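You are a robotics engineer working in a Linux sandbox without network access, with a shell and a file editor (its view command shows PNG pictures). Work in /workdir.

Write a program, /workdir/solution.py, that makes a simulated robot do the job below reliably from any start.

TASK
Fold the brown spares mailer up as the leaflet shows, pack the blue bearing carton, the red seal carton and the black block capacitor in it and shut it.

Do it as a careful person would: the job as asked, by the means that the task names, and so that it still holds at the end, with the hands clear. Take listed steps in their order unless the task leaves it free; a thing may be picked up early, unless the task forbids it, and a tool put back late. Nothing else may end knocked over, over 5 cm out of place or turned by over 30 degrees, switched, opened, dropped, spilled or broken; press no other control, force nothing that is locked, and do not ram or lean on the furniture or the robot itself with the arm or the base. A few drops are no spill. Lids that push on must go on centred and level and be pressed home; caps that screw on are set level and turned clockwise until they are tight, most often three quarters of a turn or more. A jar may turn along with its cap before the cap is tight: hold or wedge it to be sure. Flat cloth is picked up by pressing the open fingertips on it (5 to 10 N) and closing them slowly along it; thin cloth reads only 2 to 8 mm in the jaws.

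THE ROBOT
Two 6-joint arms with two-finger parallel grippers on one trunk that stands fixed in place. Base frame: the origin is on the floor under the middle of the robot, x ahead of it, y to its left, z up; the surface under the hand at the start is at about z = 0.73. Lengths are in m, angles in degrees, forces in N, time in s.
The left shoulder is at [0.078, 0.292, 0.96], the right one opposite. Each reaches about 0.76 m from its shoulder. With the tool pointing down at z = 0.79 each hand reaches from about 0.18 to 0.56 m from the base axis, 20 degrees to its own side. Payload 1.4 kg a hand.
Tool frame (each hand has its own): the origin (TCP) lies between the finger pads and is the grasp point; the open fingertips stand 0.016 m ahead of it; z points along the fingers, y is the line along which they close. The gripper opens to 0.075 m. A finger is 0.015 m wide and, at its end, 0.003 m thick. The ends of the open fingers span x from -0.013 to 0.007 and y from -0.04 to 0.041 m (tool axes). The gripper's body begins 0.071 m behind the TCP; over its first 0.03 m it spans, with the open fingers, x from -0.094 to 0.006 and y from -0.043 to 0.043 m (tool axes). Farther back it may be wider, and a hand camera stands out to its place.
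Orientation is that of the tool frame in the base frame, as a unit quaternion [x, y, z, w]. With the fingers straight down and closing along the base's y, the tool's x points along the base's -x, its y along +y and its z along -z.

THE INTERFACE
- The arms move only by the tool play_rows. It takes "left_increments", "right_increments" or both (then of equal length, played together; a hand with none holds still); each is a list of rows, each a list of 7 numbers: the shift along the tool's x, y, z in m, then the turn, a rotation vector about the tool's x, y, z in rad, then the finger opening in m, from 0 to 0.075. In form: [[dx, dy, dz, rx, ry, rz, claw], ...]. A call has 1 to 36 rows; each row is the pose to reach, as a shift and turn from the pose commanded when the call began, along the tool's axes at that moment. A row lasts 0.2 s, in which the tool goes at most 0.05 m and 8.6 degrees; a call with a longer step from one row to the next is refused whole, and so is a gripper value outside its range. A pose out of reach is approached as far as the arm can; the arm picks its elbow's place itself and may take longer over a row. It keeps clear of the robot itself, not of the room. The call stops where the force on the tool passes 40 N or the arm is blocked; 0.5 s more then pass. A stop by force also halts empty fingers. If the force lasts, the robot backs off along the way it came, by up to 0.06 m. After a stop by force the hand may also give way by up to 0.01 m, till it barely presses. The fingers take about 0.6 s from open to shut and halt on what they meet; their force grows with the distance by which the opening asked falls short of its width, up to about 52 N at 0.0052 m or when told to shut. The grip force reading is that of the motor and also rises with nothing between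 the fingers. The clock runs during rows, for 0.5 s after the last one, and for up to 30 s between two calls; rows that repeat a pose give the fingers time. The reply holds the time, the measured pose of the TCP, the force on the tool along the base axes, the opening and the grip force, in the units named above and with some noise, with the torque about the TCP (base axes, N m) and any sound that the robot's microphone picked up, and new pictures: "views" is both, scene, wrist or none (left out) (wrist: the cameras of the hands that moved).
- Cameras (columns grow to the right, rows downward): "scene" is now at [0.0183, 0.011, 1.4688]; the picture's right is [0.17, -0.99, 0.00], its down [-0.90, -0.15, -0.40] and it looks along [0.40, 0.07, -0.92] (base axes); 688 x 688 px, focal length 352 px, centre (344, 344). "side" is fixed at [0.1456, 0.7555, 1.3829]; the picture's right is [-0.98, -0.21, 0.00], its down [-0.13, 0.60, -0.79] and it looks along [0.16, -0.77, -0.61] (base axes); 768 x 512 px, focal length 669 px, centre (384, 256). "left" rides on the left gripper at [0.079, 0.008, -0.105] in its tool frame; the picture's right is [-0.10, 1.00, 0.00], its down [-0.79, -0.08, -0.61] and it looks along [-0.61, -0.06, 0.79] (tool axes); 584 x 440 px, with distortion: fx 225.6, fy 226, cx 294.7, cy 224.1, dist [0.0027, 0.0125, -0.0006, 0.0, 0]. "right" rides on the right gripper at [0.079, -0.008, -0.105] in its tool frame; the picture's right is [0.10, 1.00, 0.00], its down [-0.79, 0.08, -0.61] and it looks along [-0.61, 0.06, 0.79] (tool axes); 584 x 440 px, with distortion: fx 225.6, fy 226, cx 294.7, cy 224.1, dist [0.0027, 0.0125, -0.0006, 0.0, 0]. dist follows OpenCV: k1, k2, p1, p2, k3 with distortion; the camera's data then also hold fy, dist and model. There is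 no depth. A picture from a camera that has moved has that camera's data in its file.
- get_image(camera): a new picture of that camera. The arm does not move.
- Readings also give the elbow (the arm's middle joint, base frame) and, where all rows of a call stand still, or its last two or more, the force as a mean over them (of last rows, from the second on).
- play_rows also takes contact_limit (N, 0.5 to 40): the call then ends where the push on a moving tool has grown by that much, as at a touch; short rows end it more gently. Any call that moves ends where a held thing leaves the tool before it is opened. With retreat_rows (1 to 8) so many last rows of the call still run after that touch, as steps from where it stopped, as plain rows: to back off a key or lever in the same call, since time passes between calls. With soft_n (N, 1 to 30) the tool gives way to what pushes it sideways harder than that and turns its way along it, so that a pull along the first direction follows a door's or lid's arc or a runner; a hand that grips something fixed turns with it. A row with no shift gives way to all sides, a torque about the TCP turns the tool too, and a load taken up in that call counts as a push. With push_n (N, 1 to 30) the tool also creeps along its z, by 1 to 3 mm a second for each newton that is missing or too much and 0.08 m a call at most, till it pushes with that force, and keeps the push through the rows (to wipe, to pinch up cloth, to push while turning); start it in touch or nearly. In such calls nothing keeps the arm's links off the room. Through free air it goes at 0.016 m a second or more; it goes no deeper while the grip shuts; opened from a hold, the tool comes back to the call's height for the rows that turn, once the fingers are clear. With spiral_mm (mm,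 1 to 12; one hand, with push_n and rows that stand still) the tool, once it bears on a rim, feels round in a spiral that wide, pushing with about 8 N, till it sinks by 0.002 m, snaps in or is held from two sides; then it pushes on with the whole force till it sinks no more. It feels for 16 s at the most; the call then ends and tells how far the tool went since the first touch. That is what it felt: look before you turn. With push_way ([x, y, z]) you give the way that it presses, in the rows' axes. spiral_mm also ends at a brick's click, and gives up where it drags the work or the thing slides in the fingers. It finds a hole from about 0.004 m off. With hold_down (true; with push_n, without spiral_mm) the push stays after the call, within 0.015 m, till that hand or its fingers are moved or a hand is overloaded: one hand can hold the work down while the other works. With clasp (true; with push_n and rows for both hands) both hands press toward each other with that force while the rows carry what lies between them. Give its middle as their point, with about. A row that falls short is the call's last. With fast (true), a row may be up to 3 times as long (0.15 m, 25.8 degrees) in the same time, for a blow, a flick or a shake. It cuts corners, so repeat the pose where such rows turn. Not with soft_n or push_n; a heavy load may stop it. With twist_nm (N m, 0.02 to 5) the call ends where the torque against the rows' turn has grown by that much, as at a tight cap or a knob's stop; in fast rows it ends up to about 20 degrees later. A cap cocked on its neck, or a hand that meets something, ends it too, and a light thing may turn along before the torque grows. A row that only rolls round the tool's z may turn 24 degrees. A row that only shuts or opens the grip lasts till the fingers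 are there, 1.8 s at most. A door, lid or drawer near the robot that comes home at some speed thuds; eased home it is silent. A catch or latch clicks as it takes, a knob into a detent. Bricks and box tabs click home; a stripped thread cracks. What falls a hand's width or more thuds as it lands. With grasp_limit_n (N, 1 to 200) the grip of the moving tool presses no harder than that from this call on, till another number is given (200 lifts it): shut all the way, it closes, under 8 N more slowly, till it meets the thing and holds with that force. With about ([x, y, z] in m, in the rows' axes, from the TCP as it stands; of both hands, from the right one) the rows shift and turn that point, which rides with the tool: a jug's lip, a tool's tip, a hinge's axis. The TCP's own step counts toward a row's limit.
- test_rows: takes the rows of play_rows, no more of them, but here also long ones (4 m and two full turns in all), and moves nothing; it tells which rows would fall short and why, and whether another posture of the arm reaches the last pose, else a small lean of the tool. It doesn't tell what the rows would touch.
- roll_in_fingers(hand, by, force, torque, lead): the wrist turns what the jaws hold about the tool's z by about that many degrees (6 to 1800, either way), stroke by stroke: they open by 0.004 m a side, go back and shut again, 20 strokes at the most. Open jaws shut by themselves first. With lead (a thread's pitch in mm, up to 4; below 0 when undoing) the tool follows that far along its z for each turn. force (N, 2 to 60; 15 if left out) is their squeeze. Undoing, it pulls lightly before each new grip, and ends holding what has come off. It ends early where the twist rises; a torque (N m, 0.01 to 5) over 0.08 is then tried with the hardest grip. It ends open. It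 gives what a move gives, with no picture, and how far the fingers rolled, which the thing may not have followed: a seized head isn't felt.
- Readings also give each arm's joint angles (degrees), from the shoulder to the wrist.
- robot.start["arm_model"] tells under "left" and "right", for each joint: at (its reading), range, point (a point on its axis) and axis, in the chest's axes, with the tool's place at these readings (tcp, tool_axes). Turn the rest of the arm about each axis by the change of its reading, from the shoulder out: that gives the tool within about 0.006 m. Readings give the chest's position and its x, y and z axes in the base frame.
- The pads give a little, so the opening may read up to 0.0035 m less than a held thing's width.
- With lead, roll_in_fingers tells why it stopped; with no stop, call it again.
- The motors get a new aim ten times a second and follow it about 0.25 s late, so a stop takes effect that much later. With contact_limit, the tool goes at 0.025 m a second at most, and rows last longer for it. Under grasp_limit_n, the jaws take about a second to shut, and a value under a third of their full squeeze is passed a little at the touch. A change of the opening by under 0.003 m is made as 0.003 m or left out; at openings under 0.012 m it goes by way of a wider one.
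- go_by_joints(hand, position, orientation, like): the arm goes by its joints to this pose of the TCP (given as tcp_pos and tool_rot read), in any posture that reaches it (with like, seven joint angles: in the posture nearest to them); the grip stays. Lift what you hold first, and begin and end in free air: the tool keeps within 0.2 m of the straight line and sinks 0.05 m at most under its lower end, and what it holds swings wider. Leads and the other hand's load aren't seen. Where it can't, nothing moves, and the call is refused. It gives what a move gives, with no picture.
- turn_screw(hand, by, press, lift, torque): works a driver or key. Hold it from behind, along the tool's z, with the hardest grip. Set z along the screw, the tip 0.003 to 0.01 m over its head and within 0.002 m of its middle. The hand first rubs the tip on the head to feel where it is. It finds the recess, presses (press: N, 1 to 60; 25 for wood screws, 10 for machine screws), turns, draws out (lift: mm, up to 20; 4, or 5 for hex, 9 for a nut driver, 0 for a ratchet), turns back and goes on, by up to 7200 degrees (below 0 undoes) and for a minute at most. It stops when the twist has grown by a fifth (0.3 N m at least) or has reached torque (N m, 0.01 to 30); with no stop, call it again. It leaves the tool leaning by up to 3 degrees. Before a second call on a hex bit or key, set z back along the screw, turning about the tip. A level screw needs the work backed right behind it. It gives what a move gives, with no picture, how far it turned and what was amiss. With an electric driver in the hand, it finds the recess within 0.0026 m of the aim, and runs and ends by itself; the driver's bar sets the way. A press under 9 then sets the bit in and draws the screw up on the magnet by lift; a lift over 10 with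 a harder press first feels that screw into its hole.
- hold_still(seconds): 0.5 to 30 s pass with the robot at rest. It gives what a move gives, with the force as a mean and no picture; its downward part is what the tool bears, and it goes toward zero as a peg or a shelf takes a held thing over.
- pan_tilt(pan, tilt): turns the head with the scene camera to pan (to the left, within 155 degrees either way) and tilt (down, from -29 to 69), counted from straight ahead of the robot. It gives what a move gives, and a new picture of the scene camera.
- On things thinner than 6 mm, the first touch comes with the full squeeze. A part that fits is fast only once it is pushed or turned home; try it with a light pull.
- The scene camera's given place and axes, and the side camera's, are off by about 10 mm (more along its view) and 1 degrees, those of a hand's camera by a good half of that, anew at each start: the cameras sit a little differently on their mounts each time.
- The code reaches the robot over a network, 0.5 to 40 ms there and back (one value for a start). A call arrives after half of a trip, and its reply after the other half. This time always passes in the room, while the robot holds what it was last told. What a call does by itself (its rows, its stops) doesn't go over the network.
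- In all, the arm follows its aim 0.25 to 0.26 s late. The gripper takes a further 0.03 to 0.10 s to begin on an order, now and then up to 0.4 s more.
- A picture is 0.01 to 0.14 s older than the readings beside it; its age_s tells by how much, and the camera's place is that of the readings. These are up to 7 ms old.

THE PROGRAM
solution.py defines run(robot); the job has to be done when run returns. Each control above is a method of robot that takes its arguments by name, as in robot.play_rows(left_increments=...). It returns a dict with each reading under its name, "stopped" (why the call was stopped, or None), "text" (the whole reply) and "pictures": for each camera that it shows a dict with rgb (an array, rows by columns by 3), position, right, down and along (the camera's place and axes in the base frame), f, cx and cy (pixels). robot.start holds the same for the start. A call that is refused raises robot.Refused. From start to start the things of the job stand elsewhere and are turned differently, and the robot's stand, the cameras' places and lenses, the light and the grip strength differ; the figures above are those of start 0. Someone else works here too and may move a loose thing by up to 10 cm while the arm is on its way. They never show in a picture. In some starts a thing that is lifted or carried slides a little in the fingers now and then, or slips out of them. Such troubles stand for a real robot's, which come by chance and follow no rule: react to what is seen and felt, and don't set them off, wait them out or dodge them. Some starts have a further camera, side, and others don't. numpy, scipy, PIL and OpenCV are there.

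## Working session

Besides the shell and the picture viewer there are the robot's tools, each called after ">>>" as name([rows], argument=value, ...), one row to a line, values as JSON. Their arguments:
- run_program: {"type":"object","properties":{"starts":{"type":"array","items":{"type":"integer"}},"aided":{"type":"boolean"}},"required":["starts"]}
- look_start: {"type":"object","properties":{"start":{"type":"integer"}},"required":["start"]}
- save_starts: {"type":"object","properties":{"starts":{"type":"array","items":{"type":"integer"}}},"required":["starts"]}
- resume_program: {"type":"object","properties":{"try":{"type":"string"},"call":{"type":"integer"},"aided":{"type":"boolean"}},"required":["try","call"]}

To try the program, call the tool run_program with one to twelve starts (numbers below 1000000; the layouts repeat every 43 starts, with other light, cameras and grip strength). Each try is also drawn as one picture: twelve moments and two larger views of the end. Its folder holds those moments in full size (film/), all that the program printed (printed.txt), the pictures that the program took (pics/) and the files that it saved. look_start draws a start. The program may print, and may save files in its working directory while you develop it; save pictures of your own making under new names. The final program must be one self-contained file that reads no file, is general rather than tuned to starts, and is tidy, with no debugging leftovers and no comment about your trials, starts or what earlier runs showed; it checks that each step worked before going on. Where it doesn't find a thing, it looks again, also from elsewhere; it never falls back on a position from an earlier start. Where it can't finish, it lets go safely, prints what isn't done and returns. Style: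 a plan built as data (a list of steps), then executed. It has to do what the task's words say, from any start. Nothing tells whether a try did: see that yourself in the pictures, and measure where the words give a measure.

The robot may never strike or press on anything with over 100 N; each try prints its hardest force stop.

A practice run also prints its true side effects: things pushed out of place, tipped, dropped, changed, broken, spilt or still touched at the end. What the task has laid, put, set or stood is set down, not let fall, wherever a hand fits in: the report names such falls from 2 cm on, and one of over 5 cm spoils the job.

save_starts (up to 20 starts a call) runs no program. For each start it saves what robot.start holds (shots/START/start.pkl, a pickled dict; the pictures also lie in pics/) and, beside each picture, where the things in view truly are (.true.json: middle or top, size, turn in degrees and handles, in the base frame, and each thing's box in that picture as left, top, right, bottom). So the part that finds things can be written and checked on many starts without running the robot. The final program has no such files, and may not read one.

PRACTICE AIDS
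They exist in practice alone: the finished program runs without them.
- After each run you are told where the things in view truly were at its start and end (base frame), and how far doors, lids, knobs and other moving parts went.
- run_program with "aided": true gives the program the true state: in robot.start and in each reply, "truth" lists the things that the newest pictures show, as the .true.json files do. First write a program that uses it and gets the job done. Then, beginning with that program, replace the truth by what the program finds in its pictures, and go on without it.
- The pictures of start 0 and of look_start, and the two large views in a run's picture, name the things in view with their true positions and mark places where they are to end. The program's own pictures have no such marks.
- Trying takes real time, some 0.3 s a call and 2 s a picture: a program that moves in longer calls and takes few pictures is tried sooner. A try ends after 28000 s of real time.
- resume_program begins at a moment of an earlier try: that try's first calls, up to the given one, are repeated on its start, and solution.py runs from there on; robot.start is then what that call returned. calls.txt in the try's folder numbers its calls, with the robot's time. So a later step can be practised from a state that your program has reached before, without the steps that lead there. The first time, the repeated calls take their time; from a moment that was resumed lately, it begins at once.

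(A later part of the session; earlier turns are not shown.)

```bash
cd /workdir && ls -la . src dev tools && cat src/a_geom.py
```

```text
.:
total 48
drwxr-xr-x  9 agent agent 4096 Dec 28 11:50 .
drwxr-xr-x 22 root  root  4096 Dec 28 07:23 ..
drwxr-xr-x  2 agent agent 4096 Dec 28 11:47 dev
drwxr-xr-x  2 agent agent 4096 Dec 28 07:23 pics
drwxr-xr-x 62 agent agent 4096 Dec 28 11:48 runs
drwxr-xr-x 45 agent agent 4096 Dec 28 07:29 shots
-rw-r--r--  1 agent agent 8582 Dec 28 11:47 solution.py
drwxr-xr-x  2 agent agent 4096 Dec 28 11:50 src
drwxr-xr-x  3 agent agent 4096 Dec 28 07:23 start0
drwxr-xr-x  2 agent agent 4096 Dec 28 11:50 tools

dev:
total 200
drwxr-xr-x 2 agent agent  4096 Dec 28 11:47 .
drwxr-xr-x 9 agent agent  4096 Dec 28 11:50 ..
-rw-r--r-- 1 agent agent   991 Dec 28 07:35 e1.py
-rw-r--r-- 1 agent agent  2488 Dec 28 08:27 e10.py
-rw-r--r-- 1 agent agent  2163 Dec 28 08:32 e11.py
-rw-r--r-- 1 agent agent  1618 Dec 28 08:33 e12.py
-rw-r--r-- 1 agent agent  2650 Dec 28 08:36 e13.py
-rw-r--r-- 1 agent agent  1906 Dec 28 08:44 e14.py
-rw-r--r-- 1 agent agent  1447 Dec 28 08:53 e15.py
-rw-r--r-- 1 agent agent   492 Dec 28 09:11 e16.py
-rw-r--r-- 1 agent agent   502 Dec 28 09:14 e17.py
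-rw-r--r-- 1 agent agent   474 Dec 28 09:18 e18.py
-rw-r--r-- 1 agent agent   271 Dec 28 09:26 e19.py
-rw-r--r-- 1 agent agent  1315 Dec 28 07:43 e2.py
-rw-r--r-- 1 agent agent   625 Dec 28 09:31 e20.py
-rw-r--r-- 1 agent agent  1113 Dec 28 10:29 e21.py
-rw-r--r-- 1 agent agent   289 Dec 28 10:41 e22.py
-rw-r--r-- 1 agent agent   677 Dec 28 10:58 e23.py
-rw-r--r-- 1 agent agent   441 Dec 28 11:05 e24.py
-rw-r--r-- 1 agent agent   352 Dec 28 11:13 e25.py
-rw-r--r-- 1 agent agent   466 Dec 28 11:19 e26.py
-rw-r--r-- 1 agent agent   354 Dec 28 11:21 e27.py
-rw-r--r-- 1 agent agent   610 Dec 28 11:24 e28.py
-rw-r--r-- 1 agent agent   980 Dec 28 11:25 e29.py
-rw-r--r-- 1 agent agent  1634 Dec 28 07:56 e3.py
-rw-r--r-- 1 agent agent   472 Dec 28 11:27 e30.py
-rw-r--r-- 1 agent agent   552 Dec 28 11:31 e31.py
-rw-r--r-- 1 agent agent   270 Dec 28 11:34 e32.py
-rw-r--r-- 1 agent agent   927 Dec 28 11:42 e33.py
-rw-r--r-- 1 agent agent  1266 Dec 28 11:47 e34.py
-rw-r--r-- 1 agent agent  2472 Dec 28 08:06 e4.py
-rw-r--r-- 1 agent agent   904 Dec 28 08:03 e5.py
-rw-r--r-- 1 agent agent  2673 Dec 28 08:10 e6.py
-rw-r--r-- 1 agent agent  2514 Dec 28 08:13 e7.py
-rw-r--r-- 1 agent agent  2422 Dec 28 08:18 e8.py
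-rw-r--r-- 1 agent agent  3302 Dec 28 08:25 e9.py
-rw-r--r-- 1 agent agent  2343 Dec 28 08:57 kin.py
-rw-r--r-- 1 agent agent  4973 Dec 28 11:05 lib0.py
-rw-r--r-- 1 agent agent 42067 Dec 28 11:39 st.py

src:
total 36
drwxr-xr-x 2 agent agent 4096 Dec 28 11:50 .
drwxr-xr-x 9 agent agent 4096 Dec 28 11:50 ..
-rw-r--r-- 1 agent agent 8387 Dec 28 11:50 a_geom.py
-rw-r--r-- 1 agent agent 3712 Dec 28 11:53 b_model.py
-rw-r--r-- 1 agent agent 8212 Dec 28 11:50 c_vision.py

tools:
total 48
drwxr-xr-x 2 agent agent  4096 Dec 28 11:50 .
drwxr-xr-x 9 agent agent  4096 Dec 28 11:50 ..
-rw-r--r-- 1 agent agent   733 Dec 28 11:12 formed.py
-rw-r--r-- 1 agent agent  8124 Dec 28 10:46 geo.py
-rw-r--r-- 1 agent agent  1388 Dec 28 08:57 search.py
-rw-r--r-- 1 agent agent   648 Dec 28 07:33 sheet.py
-rw-r--r-- 1 agent agent 10137 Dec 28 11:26 sim.py
-rw-r--r-- 1 agent agent   633 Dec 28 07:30 tr.py
-rw-r--r-- 1 agent agent  1277 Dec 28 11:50 vz.py
"""Folds the spares mailer, packs the three parts in it and shuts it.

Lengths are in mm, angles in degrees, forces in N.  A side is -1 (left) or +1 (right).
The mailer's frame has x to its right, y toward its lid and z up from the bench.
"""
import cv2
import numpy as np
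from scipy.optimize import least_squares
from scipy.spatial import ConvexHull
from scipy.spatial.transform import Rotation

LEFT, RIGHT = -1, 1
SIDES = (LEFT, RIGHT)
HAND = {LEFT: "left", RIGHT: "right"}
BENCH = 730.0
TIP = (0, 0, 16)
UP = np.array([0, 0, 1.0])
inv = np.linalg.inv
norm = np.linalg.norm


# ---------------------------------------------------------------- geometry

def sind(a):
    return np.sin(np.radians(a))


def cosd(a):
    return np.cos(np.radians(a))


def atan2d(y, x):
    return np.degrees(np.arctan2(y, x))


def wrap(a, period=360):
    return (a + period / 2) % period - period / 2


def unit(v):
    v = np.asarray(v, float)
    return v / (norm(v, axis=-1, keepdims=True) + 1e-12)


def cross(a, b):
    return np.array([a[1] * b[2] - a[2] * b[1], a[2] * b[0] - a[0] * b[2], a[0] * b[1] - a[1] * b[0]])


def turn(vector):
    """Rotation matrix of a rotation vector."""
    x, y, z = np.radians(vector)
    angle = np.sqrt(x * x + y * y + z * z) + 1e-12
    k = np.array([[0, -z, y], [z, 0, -x], [-y, x, 0]]) / angle
    return np.eye(3) + np.sin(angle) * k + (1 - np.cos(angle)) * k @ k


def turn_of(R):
    return Rotation.from_matrix(R[:3, :3]).as_rotvec(degrees=True)


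def rx(a):
    return turn((a, 0, 0))


def ry(a):
    return turn((0, a, 0))


def rz(a):
    return turn((0, 0, a))


def pose(R=np.eye(3), p=(0, 0, 0)):
    T = np.eye(4)
    T[:3, :3], T[:3, 3] = R, p
    return T


def shift(x=0, y=0, z=0):
    return pose(p=(x, y, z))


def about(R, point):
    """The motion that turns by R about a point."""
    point = np.asarray(point, float)
    return pose(R, point - R @ point)


def nudge(v):
    """The small motion of a shift and a rotation vector."""
    return pose(turn(v[3:]), v[:3])


def apply(T, points):
    return np.asarray(points, float) @ T[:3, :3].T + T[:3, 3]


def on_bench(x, y, yaw):
    return pose(rz(yaw), (x, y, BENCH))


def yaw_of(T):
    return atan2d(T[1, 0], T[0, 0])


def axes(z, x):
    """Tool axes with the fingers along z and the camera toward x."""
    z = unit(z)
    x = unit(x - z * (z @ x))
    return np.column_stack([x, cross(z, x), z])


def placed(point, R, offset=TIP):
    """The tool pose with axes R that has its point `offset` at `point`."""
    return pose(R, np.asarray(point, float) - R @ offset)


def leaning(side, lean=0, toward=0, roll=0):
    """Tool axes in the mailer's frame.  The hand leans outward, or `toward` degrees
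    round from there to the front; the camera faces front (roll 0) or outward (roll 90)."""
    way = np.array([side * cosd(toward), -sind(toward), 0])
    return turn(lean * cross(UP, way)) @ rz(side * roll) @ axes(-UP, np.array([0, -1.0, 0]))


class Solid:
    """A convex body."""

    def __init__(self, corners):
        self.corners = np.array(corners, float)
        self.planes = np.unique(ConvexHull(self.corners).equations.round(5), axis=0)

    def hit(self, T, origin, rays, grown=0.0):
        """How far each ray goes till it meets this body placed at T (inf if it misses)."""
        normals = self.planes[:, :3] @ T[:3, :3].T
        outside = normals @ (origin - T[:3, 3]) + self.planes[:, 3] - grown
        slope = rays @ normals.T
        t = -outside / np.where(np.abs(slope) < 1e-9, 1e-9, slope)
        enter = np.where(slope < 0, t, 0).max(1)
        leave = np.where(slope >= 0, t, np.inf).min(1)
        return np.where(enter < leave, enter, np.inf)


def block(xs, ys, zs):
    return [(x, y, z) for x in xs for y in ys for z in zs]


def drum(axis, centre, radius, ends):
    ring = [[centre[0] + radius * cosd(a), centre[1] + radius * sind(a)] for a in range(0, 360, 36)]
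    return [p[:axis] + [end] + p[axis:] for p in ring for end in ends]


# ---------------------------------------------------------------- the arms

JOINT_LOW = np.array([-148, -88, 2, -88, 2, -118.0])
JOINT_HIGH = np.array([173, 118, 175, 88, 178, 118.0])
JOINT_STIFFNESS = np.array([330, 360, 450, 16, 14, 11.0]) * 1000
UPPER_ARM, FOREARM, ELBOW_BEND, WRIST_LINK = 264.0, 252.3, 13.76, 73.9
HAND_LENGTH, HAND_OFFSET = 166.3, 44.2


def shoulder(side):
    return np.array([60, -300 * side, 960.0])


def joints_for(side, T):
    """Joint angles of a tool pose, and the length that the arm has to spare."""
    x, z = T[:3, 0], T[:3, 2]
    d = T[:3, 3] - HAND_LENGTH * z - HAND_OFFSET * x - shoulder(side)
    bearing = atan2d(d[1], d[0])
    out, across = np.array([cosd(bearing), sind(bearing), 0]), np.array([-sind(bearing), cosd(bearing), 0])
    u = unit([z @ out, z[2]])
    r, h = np.hypot(d[0], d[1]) - 20 - WRIST_LINK * u[0], d[2] - WRIST_LINK * u[1]
    span = np.hypot(r, h)
    elbow = np.degrees(np.arccos(np.clip((span ** 2 - UPPER_ARM ** 2 - FOREARM ** 2) / (2 * UPPER_ARM * FOREARM), -1, 1)))
    q2 = atan2d(r, h) - atan2d(FOREARM * sind(elbow), UPPER_ARM + FOREARM * cosd(elbow))
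    q3 = elbow + ELBOW_BEND
    q4 = atan2d(u[0], u[1]) % 360 - q2 - q3
    q5 = 90 - side * np.degrees(np.arcsin(np.clip(z @ across, -1, 1)))
    pivot = unit(cross(across, z))
    q6 = side * atan2d(cross(pivot, x) @ z, pivot @ x)
    return np.array([side * bearing, q2, q3, q4, q5, q6]), UPPER_ARM + FOREARM - 2 - span


def arm_at(side, q):
    """Tool pose, joint places and joint axes of an arm with joint angles q."""
    out = np.array([cosd(side * q[0]), sind(side * q[0]), 0])
    across = cross(UP, out)

    def way(a):
        return sind(a) * out + cosd(a) * UP

    first = shoulder(side) + 20 * out
    elbow = first + UPPER_ARM * way(q[1])
    fourth = elbow + FOREARM * way(q[1] + q[2] - ELBOW_BEND)
    u = way(q[1] + q[2] + q[3])
    wrist, pivot = fourth + WRIST_LINK * u, cross(across, u)
    z = sind(q[4]) * u + side * cosd(q[4]) * across
    x = cosd(q[5]) * pivot + side * sind(q[5]) * cross(z, pivot)
    T = pose(np.column_stack([x, cross(z, x), z]), wrist + HAND_LENGTH * z + HAND_OFFSET * x)
    return (T, np.array([shoulder(side), first, elbow, fourth, wrist, wrist]),
            np.array([side * UP, across, across, across, side * pivot, side * z]))


def spare(side, T):
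    """How far a pose lies inside the arm's range (degrees or mm, whichever is less)."""
    q, length = joints_for(side, T)
    return min(np.delete(np.minimum(q - JOINT_LOW, JOINT_HIGH - q), 2).min(), length)


def loaded(side, T, force, offset=TIP):
    """The pose to command so that the soft arm, held at T, pushes with `force`."""
    q = joints_for(side, T)[0]
    _, places, ways = arm_at(side, q)
    torques = np.cross(ways, apply(T, offset) - places) @ force
    return arm_at(side, q + np.degrees(torques / JOINT_STIFFNESS))[0]


def finger_part(rows, way):
    return Solid([(x, way * y, z) for z, x0, x1, thick in rows for x in (x0, x1) for y in (0, thick)])


FINGER_ROWS = ((16, -7, 6.5, 3), (0, -17, 7, 5), (-10, -27, 7, 7), (-30, -46, 7, 15),
               (-42, -60, 7, 20), (-52, -77, 7, 24), (-58, -96, 7, 25), (-71, -96, 7, 25))
FINGER = {way: [finger_part(FINGER_ROWS[a:b], way) for a, b in ((0, 3), (2, 5), (4, 8))] for way in (-1, 1)}
PALM = [Solid(block((-97, 10), (-50, 50), (-90, -71))), Solid(drum(2, (-44, 0), 31, (-200, -90)))]
CAMERA_MOUNT = [Solid(block((-15, 80), (-10, 10), (-134, -122))), Solid(block((66, 103), (-22, 22), (-140, -102)))]
WRIST = [Solid(drum(0, (0, 0), 32, (-92, -36)) + block((-92, -36), (-32, 32), (-50,))),
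         Solid(drum(1, (0, -74), 36, (-38, 38)) + block((-40, 30), (-38, 38), (-44,)))]
LIMB = Solid(drum(2, (0, 0), 45, (-25, 270)))
BEAM = Solid(block((-80, 155), (-430, 430), (795, 880)))


def arm_solids(side, T, opening, camera=True):
    """The bodies of an arm whose tool is at T, each with its pose."""
    _, places, ways = arm_at(side, joints_for(side, T)[0])

    def link(start, end, origin):
        u = unit(places[end] - places[start])
        return pose(np.column_stack([cross(ways[1], u), ways[1], u]), places[origin])

    return ([(s, T @ shift(y=way * opening / 2)) for way in (-1, 1) for s in FINGER[way]]
            + [(s, T) for s in PALM + (CAMERA_MOUNT if camera else [])]
            + [(s, link(3, 4, 4)) for s in WRIST] + [(LIMB, link(2, 3, 2)), (LIMB, link(1, 2, 1))])
```

```bash
cd /workdir && cat src/b_model.py src/c_vision.py tools/vz.py
```

```text
# ---------------------------------------------------------------- the mailer

CARD = 3.0
HALF_WIDTH, HALF_DEPTH, WALL_TOP = 93.3, 51.6, 64.5
LID_HINGE, LID_HALF, LID_END = 114.5, 82.2, 214.0
EAR_HINGE = 90.0
CREASE_STIFFNESS = 1.43


class Panel:
    """A stiff part of the blank: its outline as it lies flat, and the crease that it hangs on."""

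    def __init__(self, outline, parent=None, hinge=(0, 0), axis=(0, 0)):
        self.parent, self.hinge, self.axis = parent, np.array([*hinge, 0.0]), np.array([*axis, 0.0])
        self.outline = np.array(outline, float)
        self.solid = Solid([(x, y, z) for x, y in outline for z in (-CARD / 2, CARD / 2)])
        self.width = np.ptp(self.outline @ self.axis[:2])
        rim = []
        for a, b in zip(self.outline, np.roll(self.outline, -1, axis=0)):
            count, along = int(round(norm(b - a) / 7)), unit(b - a)
            out = np.array([along[1], -along[0]])
            out *= np.sign(out @ (a - self.outline.mean(0)))
            rim += [(*(a + (b - a) * (i + 0.5) / count), 0, *along, 0, *out, 0) for i in range(count)]
        self.rim = np.array(rim).reshape(-1, 3, 3)


def oblong(x0, x1, y0, y1):
    return [(x0, y0), (x1, y0), (x1, y1), (x0, y1)]


def make_panels():
    ear = ((90, 54), (137, 55), (137, 97), (112, 110), (90, 111))
    wing = ((82.2, 115.4), (103, 122.6), (122, 138.4), (135.7, 159), (135.7, 187), (82.2, 207))
    tuck = ((77.7, 214), (77.7, 249), (71.6, 264), (56.5, 270))
    inner = ((163.1, -48.5), (223, -45.7), (223, 45.7), (163.1, 48.5))
    panels = {"base": Panel(oblong(-HALF_WIDTH, HALF_WIDTH, -HALF_DEPTH, HALF_DEPTH))}
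    for wall, end in (("front", -1), ("back", 1)):
        panels[wall] = Panel(oblong(-90, 90, end * HALF_DEPTH, end * LID_HINGE), "base", (0, end * HALF_DEPTH), (end, 0))
    panels["lid"] = Panel(oblong(-LID_HALF, LID_HALF, LID_HINGE, LID_END), "back", (0, LID_HINGE), (1, 0))
    panels["tuck"] = Panel(list(tuck) + [(-x, y) for x, y in tuck[::-1]], "lid", (0, LID_END), (1, 0))
    for side in SIDES:
        for name, outline, parent, hinge in (
                ("front ear", [(x, -y - (y > 100)) for x, y in ear], "front", EAR_HINGE),
                ("back ear", ear, "back", EAR_HINGE),
                ("wing", wing, "lid", LID_HALF),
                ("outer", oblong(HALF_WIDTH, 156.3, -52.6, 52.6), "base", HALF_WIDTH),
                ("top", oblong(156.3, 163.1, -49, 49), ("outer", side), 156.3),
                ("inner", inner, ("top", side), 163.1)):
            panels[name, side] = Panel([(side * x, y) for x, y in outline], parent, (side * hinge, 0), (0, -side))
    return panels


PANELS = make_panels()


def unfold(angles, names=PANELS):
    """Where the panels are in the mailer's frame, given the angles of the creases."""
    poses = {None: shift(z=CARD / 2)}

    def place(name):
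        if name not in poses:
            panel = PANELS[name]
            poses[name] = place(panel.parent) @ about(turn(angles.get(name, 0) * panel.axis), panel.hinge)
        return poses[name]

    return {name: place(name) for name in names}


def panel_pose(name, angles):
    return unfold(angles, [name])[name]


def spot(name, angles, point):
    """Where a point of the flat blank has got to."""
    return apply(panel_pose(name, angles), point)


def effort(name, angles, point, rest=0):
    """The force at a point of a panel that holds it against its crease's spring."""
    panel, angle = PANELS[name], angles[name]
    lever = norm(cross(panel.axis, np.array([*point, 0]) - panel.hinge))
    strain = max(0, angle - max(rest, 0.56 * (angle - 14.5)))
    return panel_pose(name, angles)[:3, 2] * CREASE_STIFFNESS * panel.width * np.radians(strain) / lever


# ---------------------------------------------------------------- pictures

class View:
    """A picture, its camera's pose and the bodies that may stand in its way."""

    def __init__(self, picture):
        self.rgb = cv2.GaussianBlur(np.asarray(picture["rgb"], np.float32), (0, 0), 0.6)
        self.given = pose(np.column_stack([picture[k] for k in ("right", "down", "along")]),
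                          np.multiply(picture["position"], 1000))
        self.given[:3, :3] = Rotation.from_matrix(self.given[:3, :3]).as_matrix()
        self.pose = self.given
        self.focal = np.array([picture["f"], picture.get("fy", picture["f"])])
        self.centre = np.array([picture["cx"], picture["cy"]]) - 0.5
        self.dist = np.array(picture.get("dist", np.zeros(5)), float)
        self.blockers = []
        self.card = np.array([0.27, 0.40])

    def project(self, points, camera=None):
        p = apply(inv(self.pose if camera is None else camera), points)
        xy = np.clip(p[:, :2] / np.maximum(p[:, 2:], 1e-3), -3, 3)
        k1, k2, p1, p2, k3 = self.dist
        x, y = xy.T
        r2 = x * x + y * y
        xy = xy * (1 + r2 * (k1 + r2 * (k2 + r2 * k3)))[:, None]
        xy += np.column_stack([2 * p1 * x * y + p2 * (r2 + 2 * x * x), p1 * (r2 + 2 * y * y) + 2 * p2 * x * y])
        return xy * self.focal + self.centre

    def rays(self, pixels):
        xy = cv2.undistortPoints(((np.asarray(pixels, float) - self.centre) / self.focal).reshape(-1, 1, 2),
                                 np.eye(3), self.dist).reshape(-1, 2)
        return unit(np.column_stack([xy, np.ones(len(xy))])) @ self.pose[:3, :3].T

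    def holds(self, pixels, border=3):
        return ((pixels > border) & (pixels < np.array(self.rgb.shape[1::-1]) - 1 - border)).all(-1)

    def colours(self, pixels):
        pixels = np.asarray(pixels, np.float32)
        rows = pixels.reshape(len(pixels), -1, 2)
        return cv2.remap(self.rgb, rows, None, cv2.INTER_LINEAR, borderMode=cv2.BORDER_REPLICATE).reshape(*pixels.shape[:-1], 3)

    def hidden(self, points, margin=6.0):
        """Which points the robot hides, or nearly."""
        eye = self.pose[:3, 3]
        far = norm(points - eye, axis=1)
        rays, near = (points - eye) / far[:, None], np.full(len(points), np.inf)
        for solid, T in self.blockers:
            near = np.minimum(near, solid.hit(T, eye, rays, margin))
        return near < far

    def cardness(self, colours):
        """How much like the mailer's card colours are, from 0 to 1."""
        red, blue = np.moveaxis(hue(colours) - self.card, -1, 0)
        return np.exp(-(np.where(red < 0, red / 0.16, red / 0.3) ** 2 + np.where(blue < 0, blue / 0.26, blue / 0.4) ** 2) ** 2)


def hue(colours):
    """The logarithms of red over green and of green over blue."""
    logs = np.log(colours + 4)
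    return logs[..., :2] - logs[..., 1:]


def first_panel(frame, angles, eye, rays):
    """The distance to the mailer along each ray, and the number of the panel that is met."""
    far = np.array([PANELS[name].solid.hit(frame @ T, eye, rays) for name, T in unfold(angles).items()])
    return far.min(0), far.argmin(0)


class Outline:
    """The points on the rims of the mailer's panels that a view should show as edges."""

    def __init__(self, view, frame, angles):
        eye, poses = view.pose[:3, 3], unfold(angles)
        owner = np.concatenate([np.full(len(p.rim), i) for i, p in enumerate(PANELS.values())])
        rim = np.concatenate([p.rim for p in PANELS.values()])
        T = np.array([frame @ P for P in poses.values()])[owner]
        local, along, out = (np.einsum("nij,nj->ni", T[:, :3, :3], rim[:, k]) for k in range(3))
        facing = np.einsum("ni,ni->n", unit(eye - local - T[:, :3, 3]), T[:, :3, 2])
        flat = rim[:, 0] + np.sign(facing)[:, None] * UP * CARD / 2
        points = np.einsum("nij,nj->ni", T[:, :3, :3], flat) + T[:, :3, 3]
        pixels = view.project(points)
        normals = unit(view.project(points + along) - pixels) @ np.array([[0, 1], [-1, 0]])
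        normals *= np.sign(np.einsum("ni,ni->n", normals, view.project(points + out) - pixels))[:, None]
        keep = np.flatnonzero(view.holds(pixels) & (np.abs(facing) > 0.15) & ((points - eye) @ view.pose[:3, 2] > 30))
        keep = keep[~view.hidden(points[keep])]
        crease = np.zeros(0, bool)
        if len(keep):
            far = norm(points[keep] - eye, axis=1)
            step = np.maximum(2, 5 * view.focal[0] / far)[:, None] * normals[keep]
            inside, own = first_panel(frame, angles, eye, view.rays(pixels[keep] - step))
            beyond, other = first_panel(frame, angles, eye, view.rays(pixels[keep] + step))
            faces = np.array([(frame @ P)[:3, 2] for P in poses.values()])
            level = np.abs(np.einsum("ni,ni->n", faces[own], faces[other])) > 0.94
            crease = np.isfinite(beyond)
            shown = (own == owner[keep]) & np.isfinite(inside) & ~(crease & (level | (beyond < far - 25)))
            keep, crease = keep[shown], crease[shown]
        self.owner, self.flat, self.pixels, self.normals = owner[keep], flat[keep], pixels[keep], normals[keep]
        self.on_card = crease

    def points(self, frame, angles):
        T = np.array([frame @ P for P in unfold(angles).values()])[self.owner]
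        return np.einsum("nij,nj->ni", T[:, :3, :3], self.flat) + T[:, :3, 3]

    def responses(self, view, reach):
        """Offsets along the normals, and how much like the expected edge the picture is at each."""
        offsets = np.arange(-reach - 2, reach + 2.25, 0.5)
        line = self.pixels[:, None] + offsets[None, :, None] * self.normals[:, None]
        sideways = (self.normals @ np.array([[0, 1], [-1, 0]]))[:, None]
        colours = sum(view.colours(line + k * sideways) for k in (-1, 0, 1)) / 3
        card, red = view.cardness(colours), colours[..., 0]
        inner, outer = card[:, :-8], card[:, 8:]
        step = (red[:, 2:-6] - red[:, 6:-2]) / (np.maximum(red[:, :-8], red[:, 8:]).max(1, keepdims=True) + 10)
        rim = np.maximum(step, -0.5 * step) * inner * (1 - 0.8 * outer)
        return offsets[4:-4], np.where(self.on_card[:, None], np.abs(step) * inner * outer, rim), np.abs(step)

    def search(self, view, reach):
        """Where the picture has each edge, and how sure that is."""
        offsets, score, slope = self.responses(view, reach)
        peak = (slope[:, 1:-1] >= slope[:, :-2]) & (slope[:, 1:-1] >= slope[:, 2:])
        score = score[:, 1:-1] * peak
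        best = (score * np.exp(-0.5 * (offsets[1:-1] / reach) ** 2)).argmax(1)
        rows = np.arange(len(best))
        a, b, c = (slope[rows, best + k] for k in range(3))
        found = offsets[best + 1] + 0.25 * np.clip((c - a) / (2 * b - a - c + 1e-6), -1, 1)
        return self.pixels + found[:, None] * self.normals, np.clip(score[rows, best] / 0.15, 0, 1)


def fit_edges(view, place, spread, reaches=(8, 5, 3, 2, 2)):
    """Fits the mailer to a view.  place(v) gives camera pose, mailer frame and crease angles for
    the unknowns v, which lie within about `spread` of zero.  Returns v, the outline and its edges."""
    spread = np.asarray(spread, float)
    v, seen = np.zeros(len(spread)), None
    for reach in reaches:
        view.pose, frame, angles = place(v)
        outline = Outline(view, frame, angles)
        if len(outline.owner) < 8:
            break
        found, sure = outline.search(view, reach)

        def misses(w):
            camera, frame, angles = place(w)
            return np.einsum("ni,ni->n", view.project(outline.points(frame, angles), camera) - found, outline.normals)

        miss = misses(v)
        slopes = np.column_stack([(misses(v + 0.1 * e) - miss) / 0.1 for e in np.eye(len(v))])
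        step = np.zeros(len(v))
        for scale in np.geomspace(reach, reach / 4, 6):
            weights = sure / (1 + ((miss + slopes @ step) / scale) ** 2) ** 2
            normal = slopes.T * weights @ slopes + np.diag(spread ** -2.0)
            step = -np.linalg.solve(normal, slopes.T @ (weights * miss) + v / spread ** 2)
        v = v + step
        seen = outline, found, weights, inv(normal)
    view.pose = place(v)[0]
    return v, seen


import pickle,glob,json,sys,time
for _f in('a_geom','b_model','c_vision'): exec(open(f'/workdir/src/{_f}.py').read())
np.set_printoptions(precision=2,suppress=True,linewidth=200)
def tool(r,h): return pose(Rotation.from_quat(r[h+'_tool_rot']).as_matrix(),np.multiply(r[h+'_tcp_pos'],1000))
def mkview(pic,r,cam):
    v=View(pic); v.blockers=[s for g in SIDES for s in arm_solids(g,tool(r,HAND[g]),r[HAND[g]+'_opening']*1e3,cam!=HAND[g])]+[(BEAM,np.eye(4))]; return v
def overlay(v,seen,S=2,crop=None,rot=False):
    im=cv2.resize(((v.rgb/255.)**.7*255).astype('uint8'),None,fx=S,fy=S,interpolation=cv2.INTER_CUBIC)
    if seen:
        o,f,w,_=seen
        for p,k,c in zip(o.pixels,w,o.on_card): cv2.circle(im,tuple(int(x) for x in np.round(((p+.5)*S-.5)*8)),8,((0,255,255) if c else (0,255,0)) if k>.3 else (255,0,0),-1,shift=3)
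    if crop: im=im[crop[1]*S:crop[3]*S,crop[0]*S:crop[2]*S]
    return np.ascontiguousarray(im[::-1,::-1]) if rot else im
def save(ims,cols,fn='/tmp/a.png'):
    ims=list(ims); h=max(i.shape[0] for i in ims); w=max(i.shape[1] for i in ims); ims=[np.pad(i,((0,h-i.shape[0]),(0,w-i.shape[1]),(0,0))) for i in ims]; ims+=[ims[0]*0]*(-len(ims)%cols)
    cv2.imwrite(fn,np.vstack([np.hstack(ims[k:k+cols]) for k in range(0,len(ims),cols)])[...,::-1])
```

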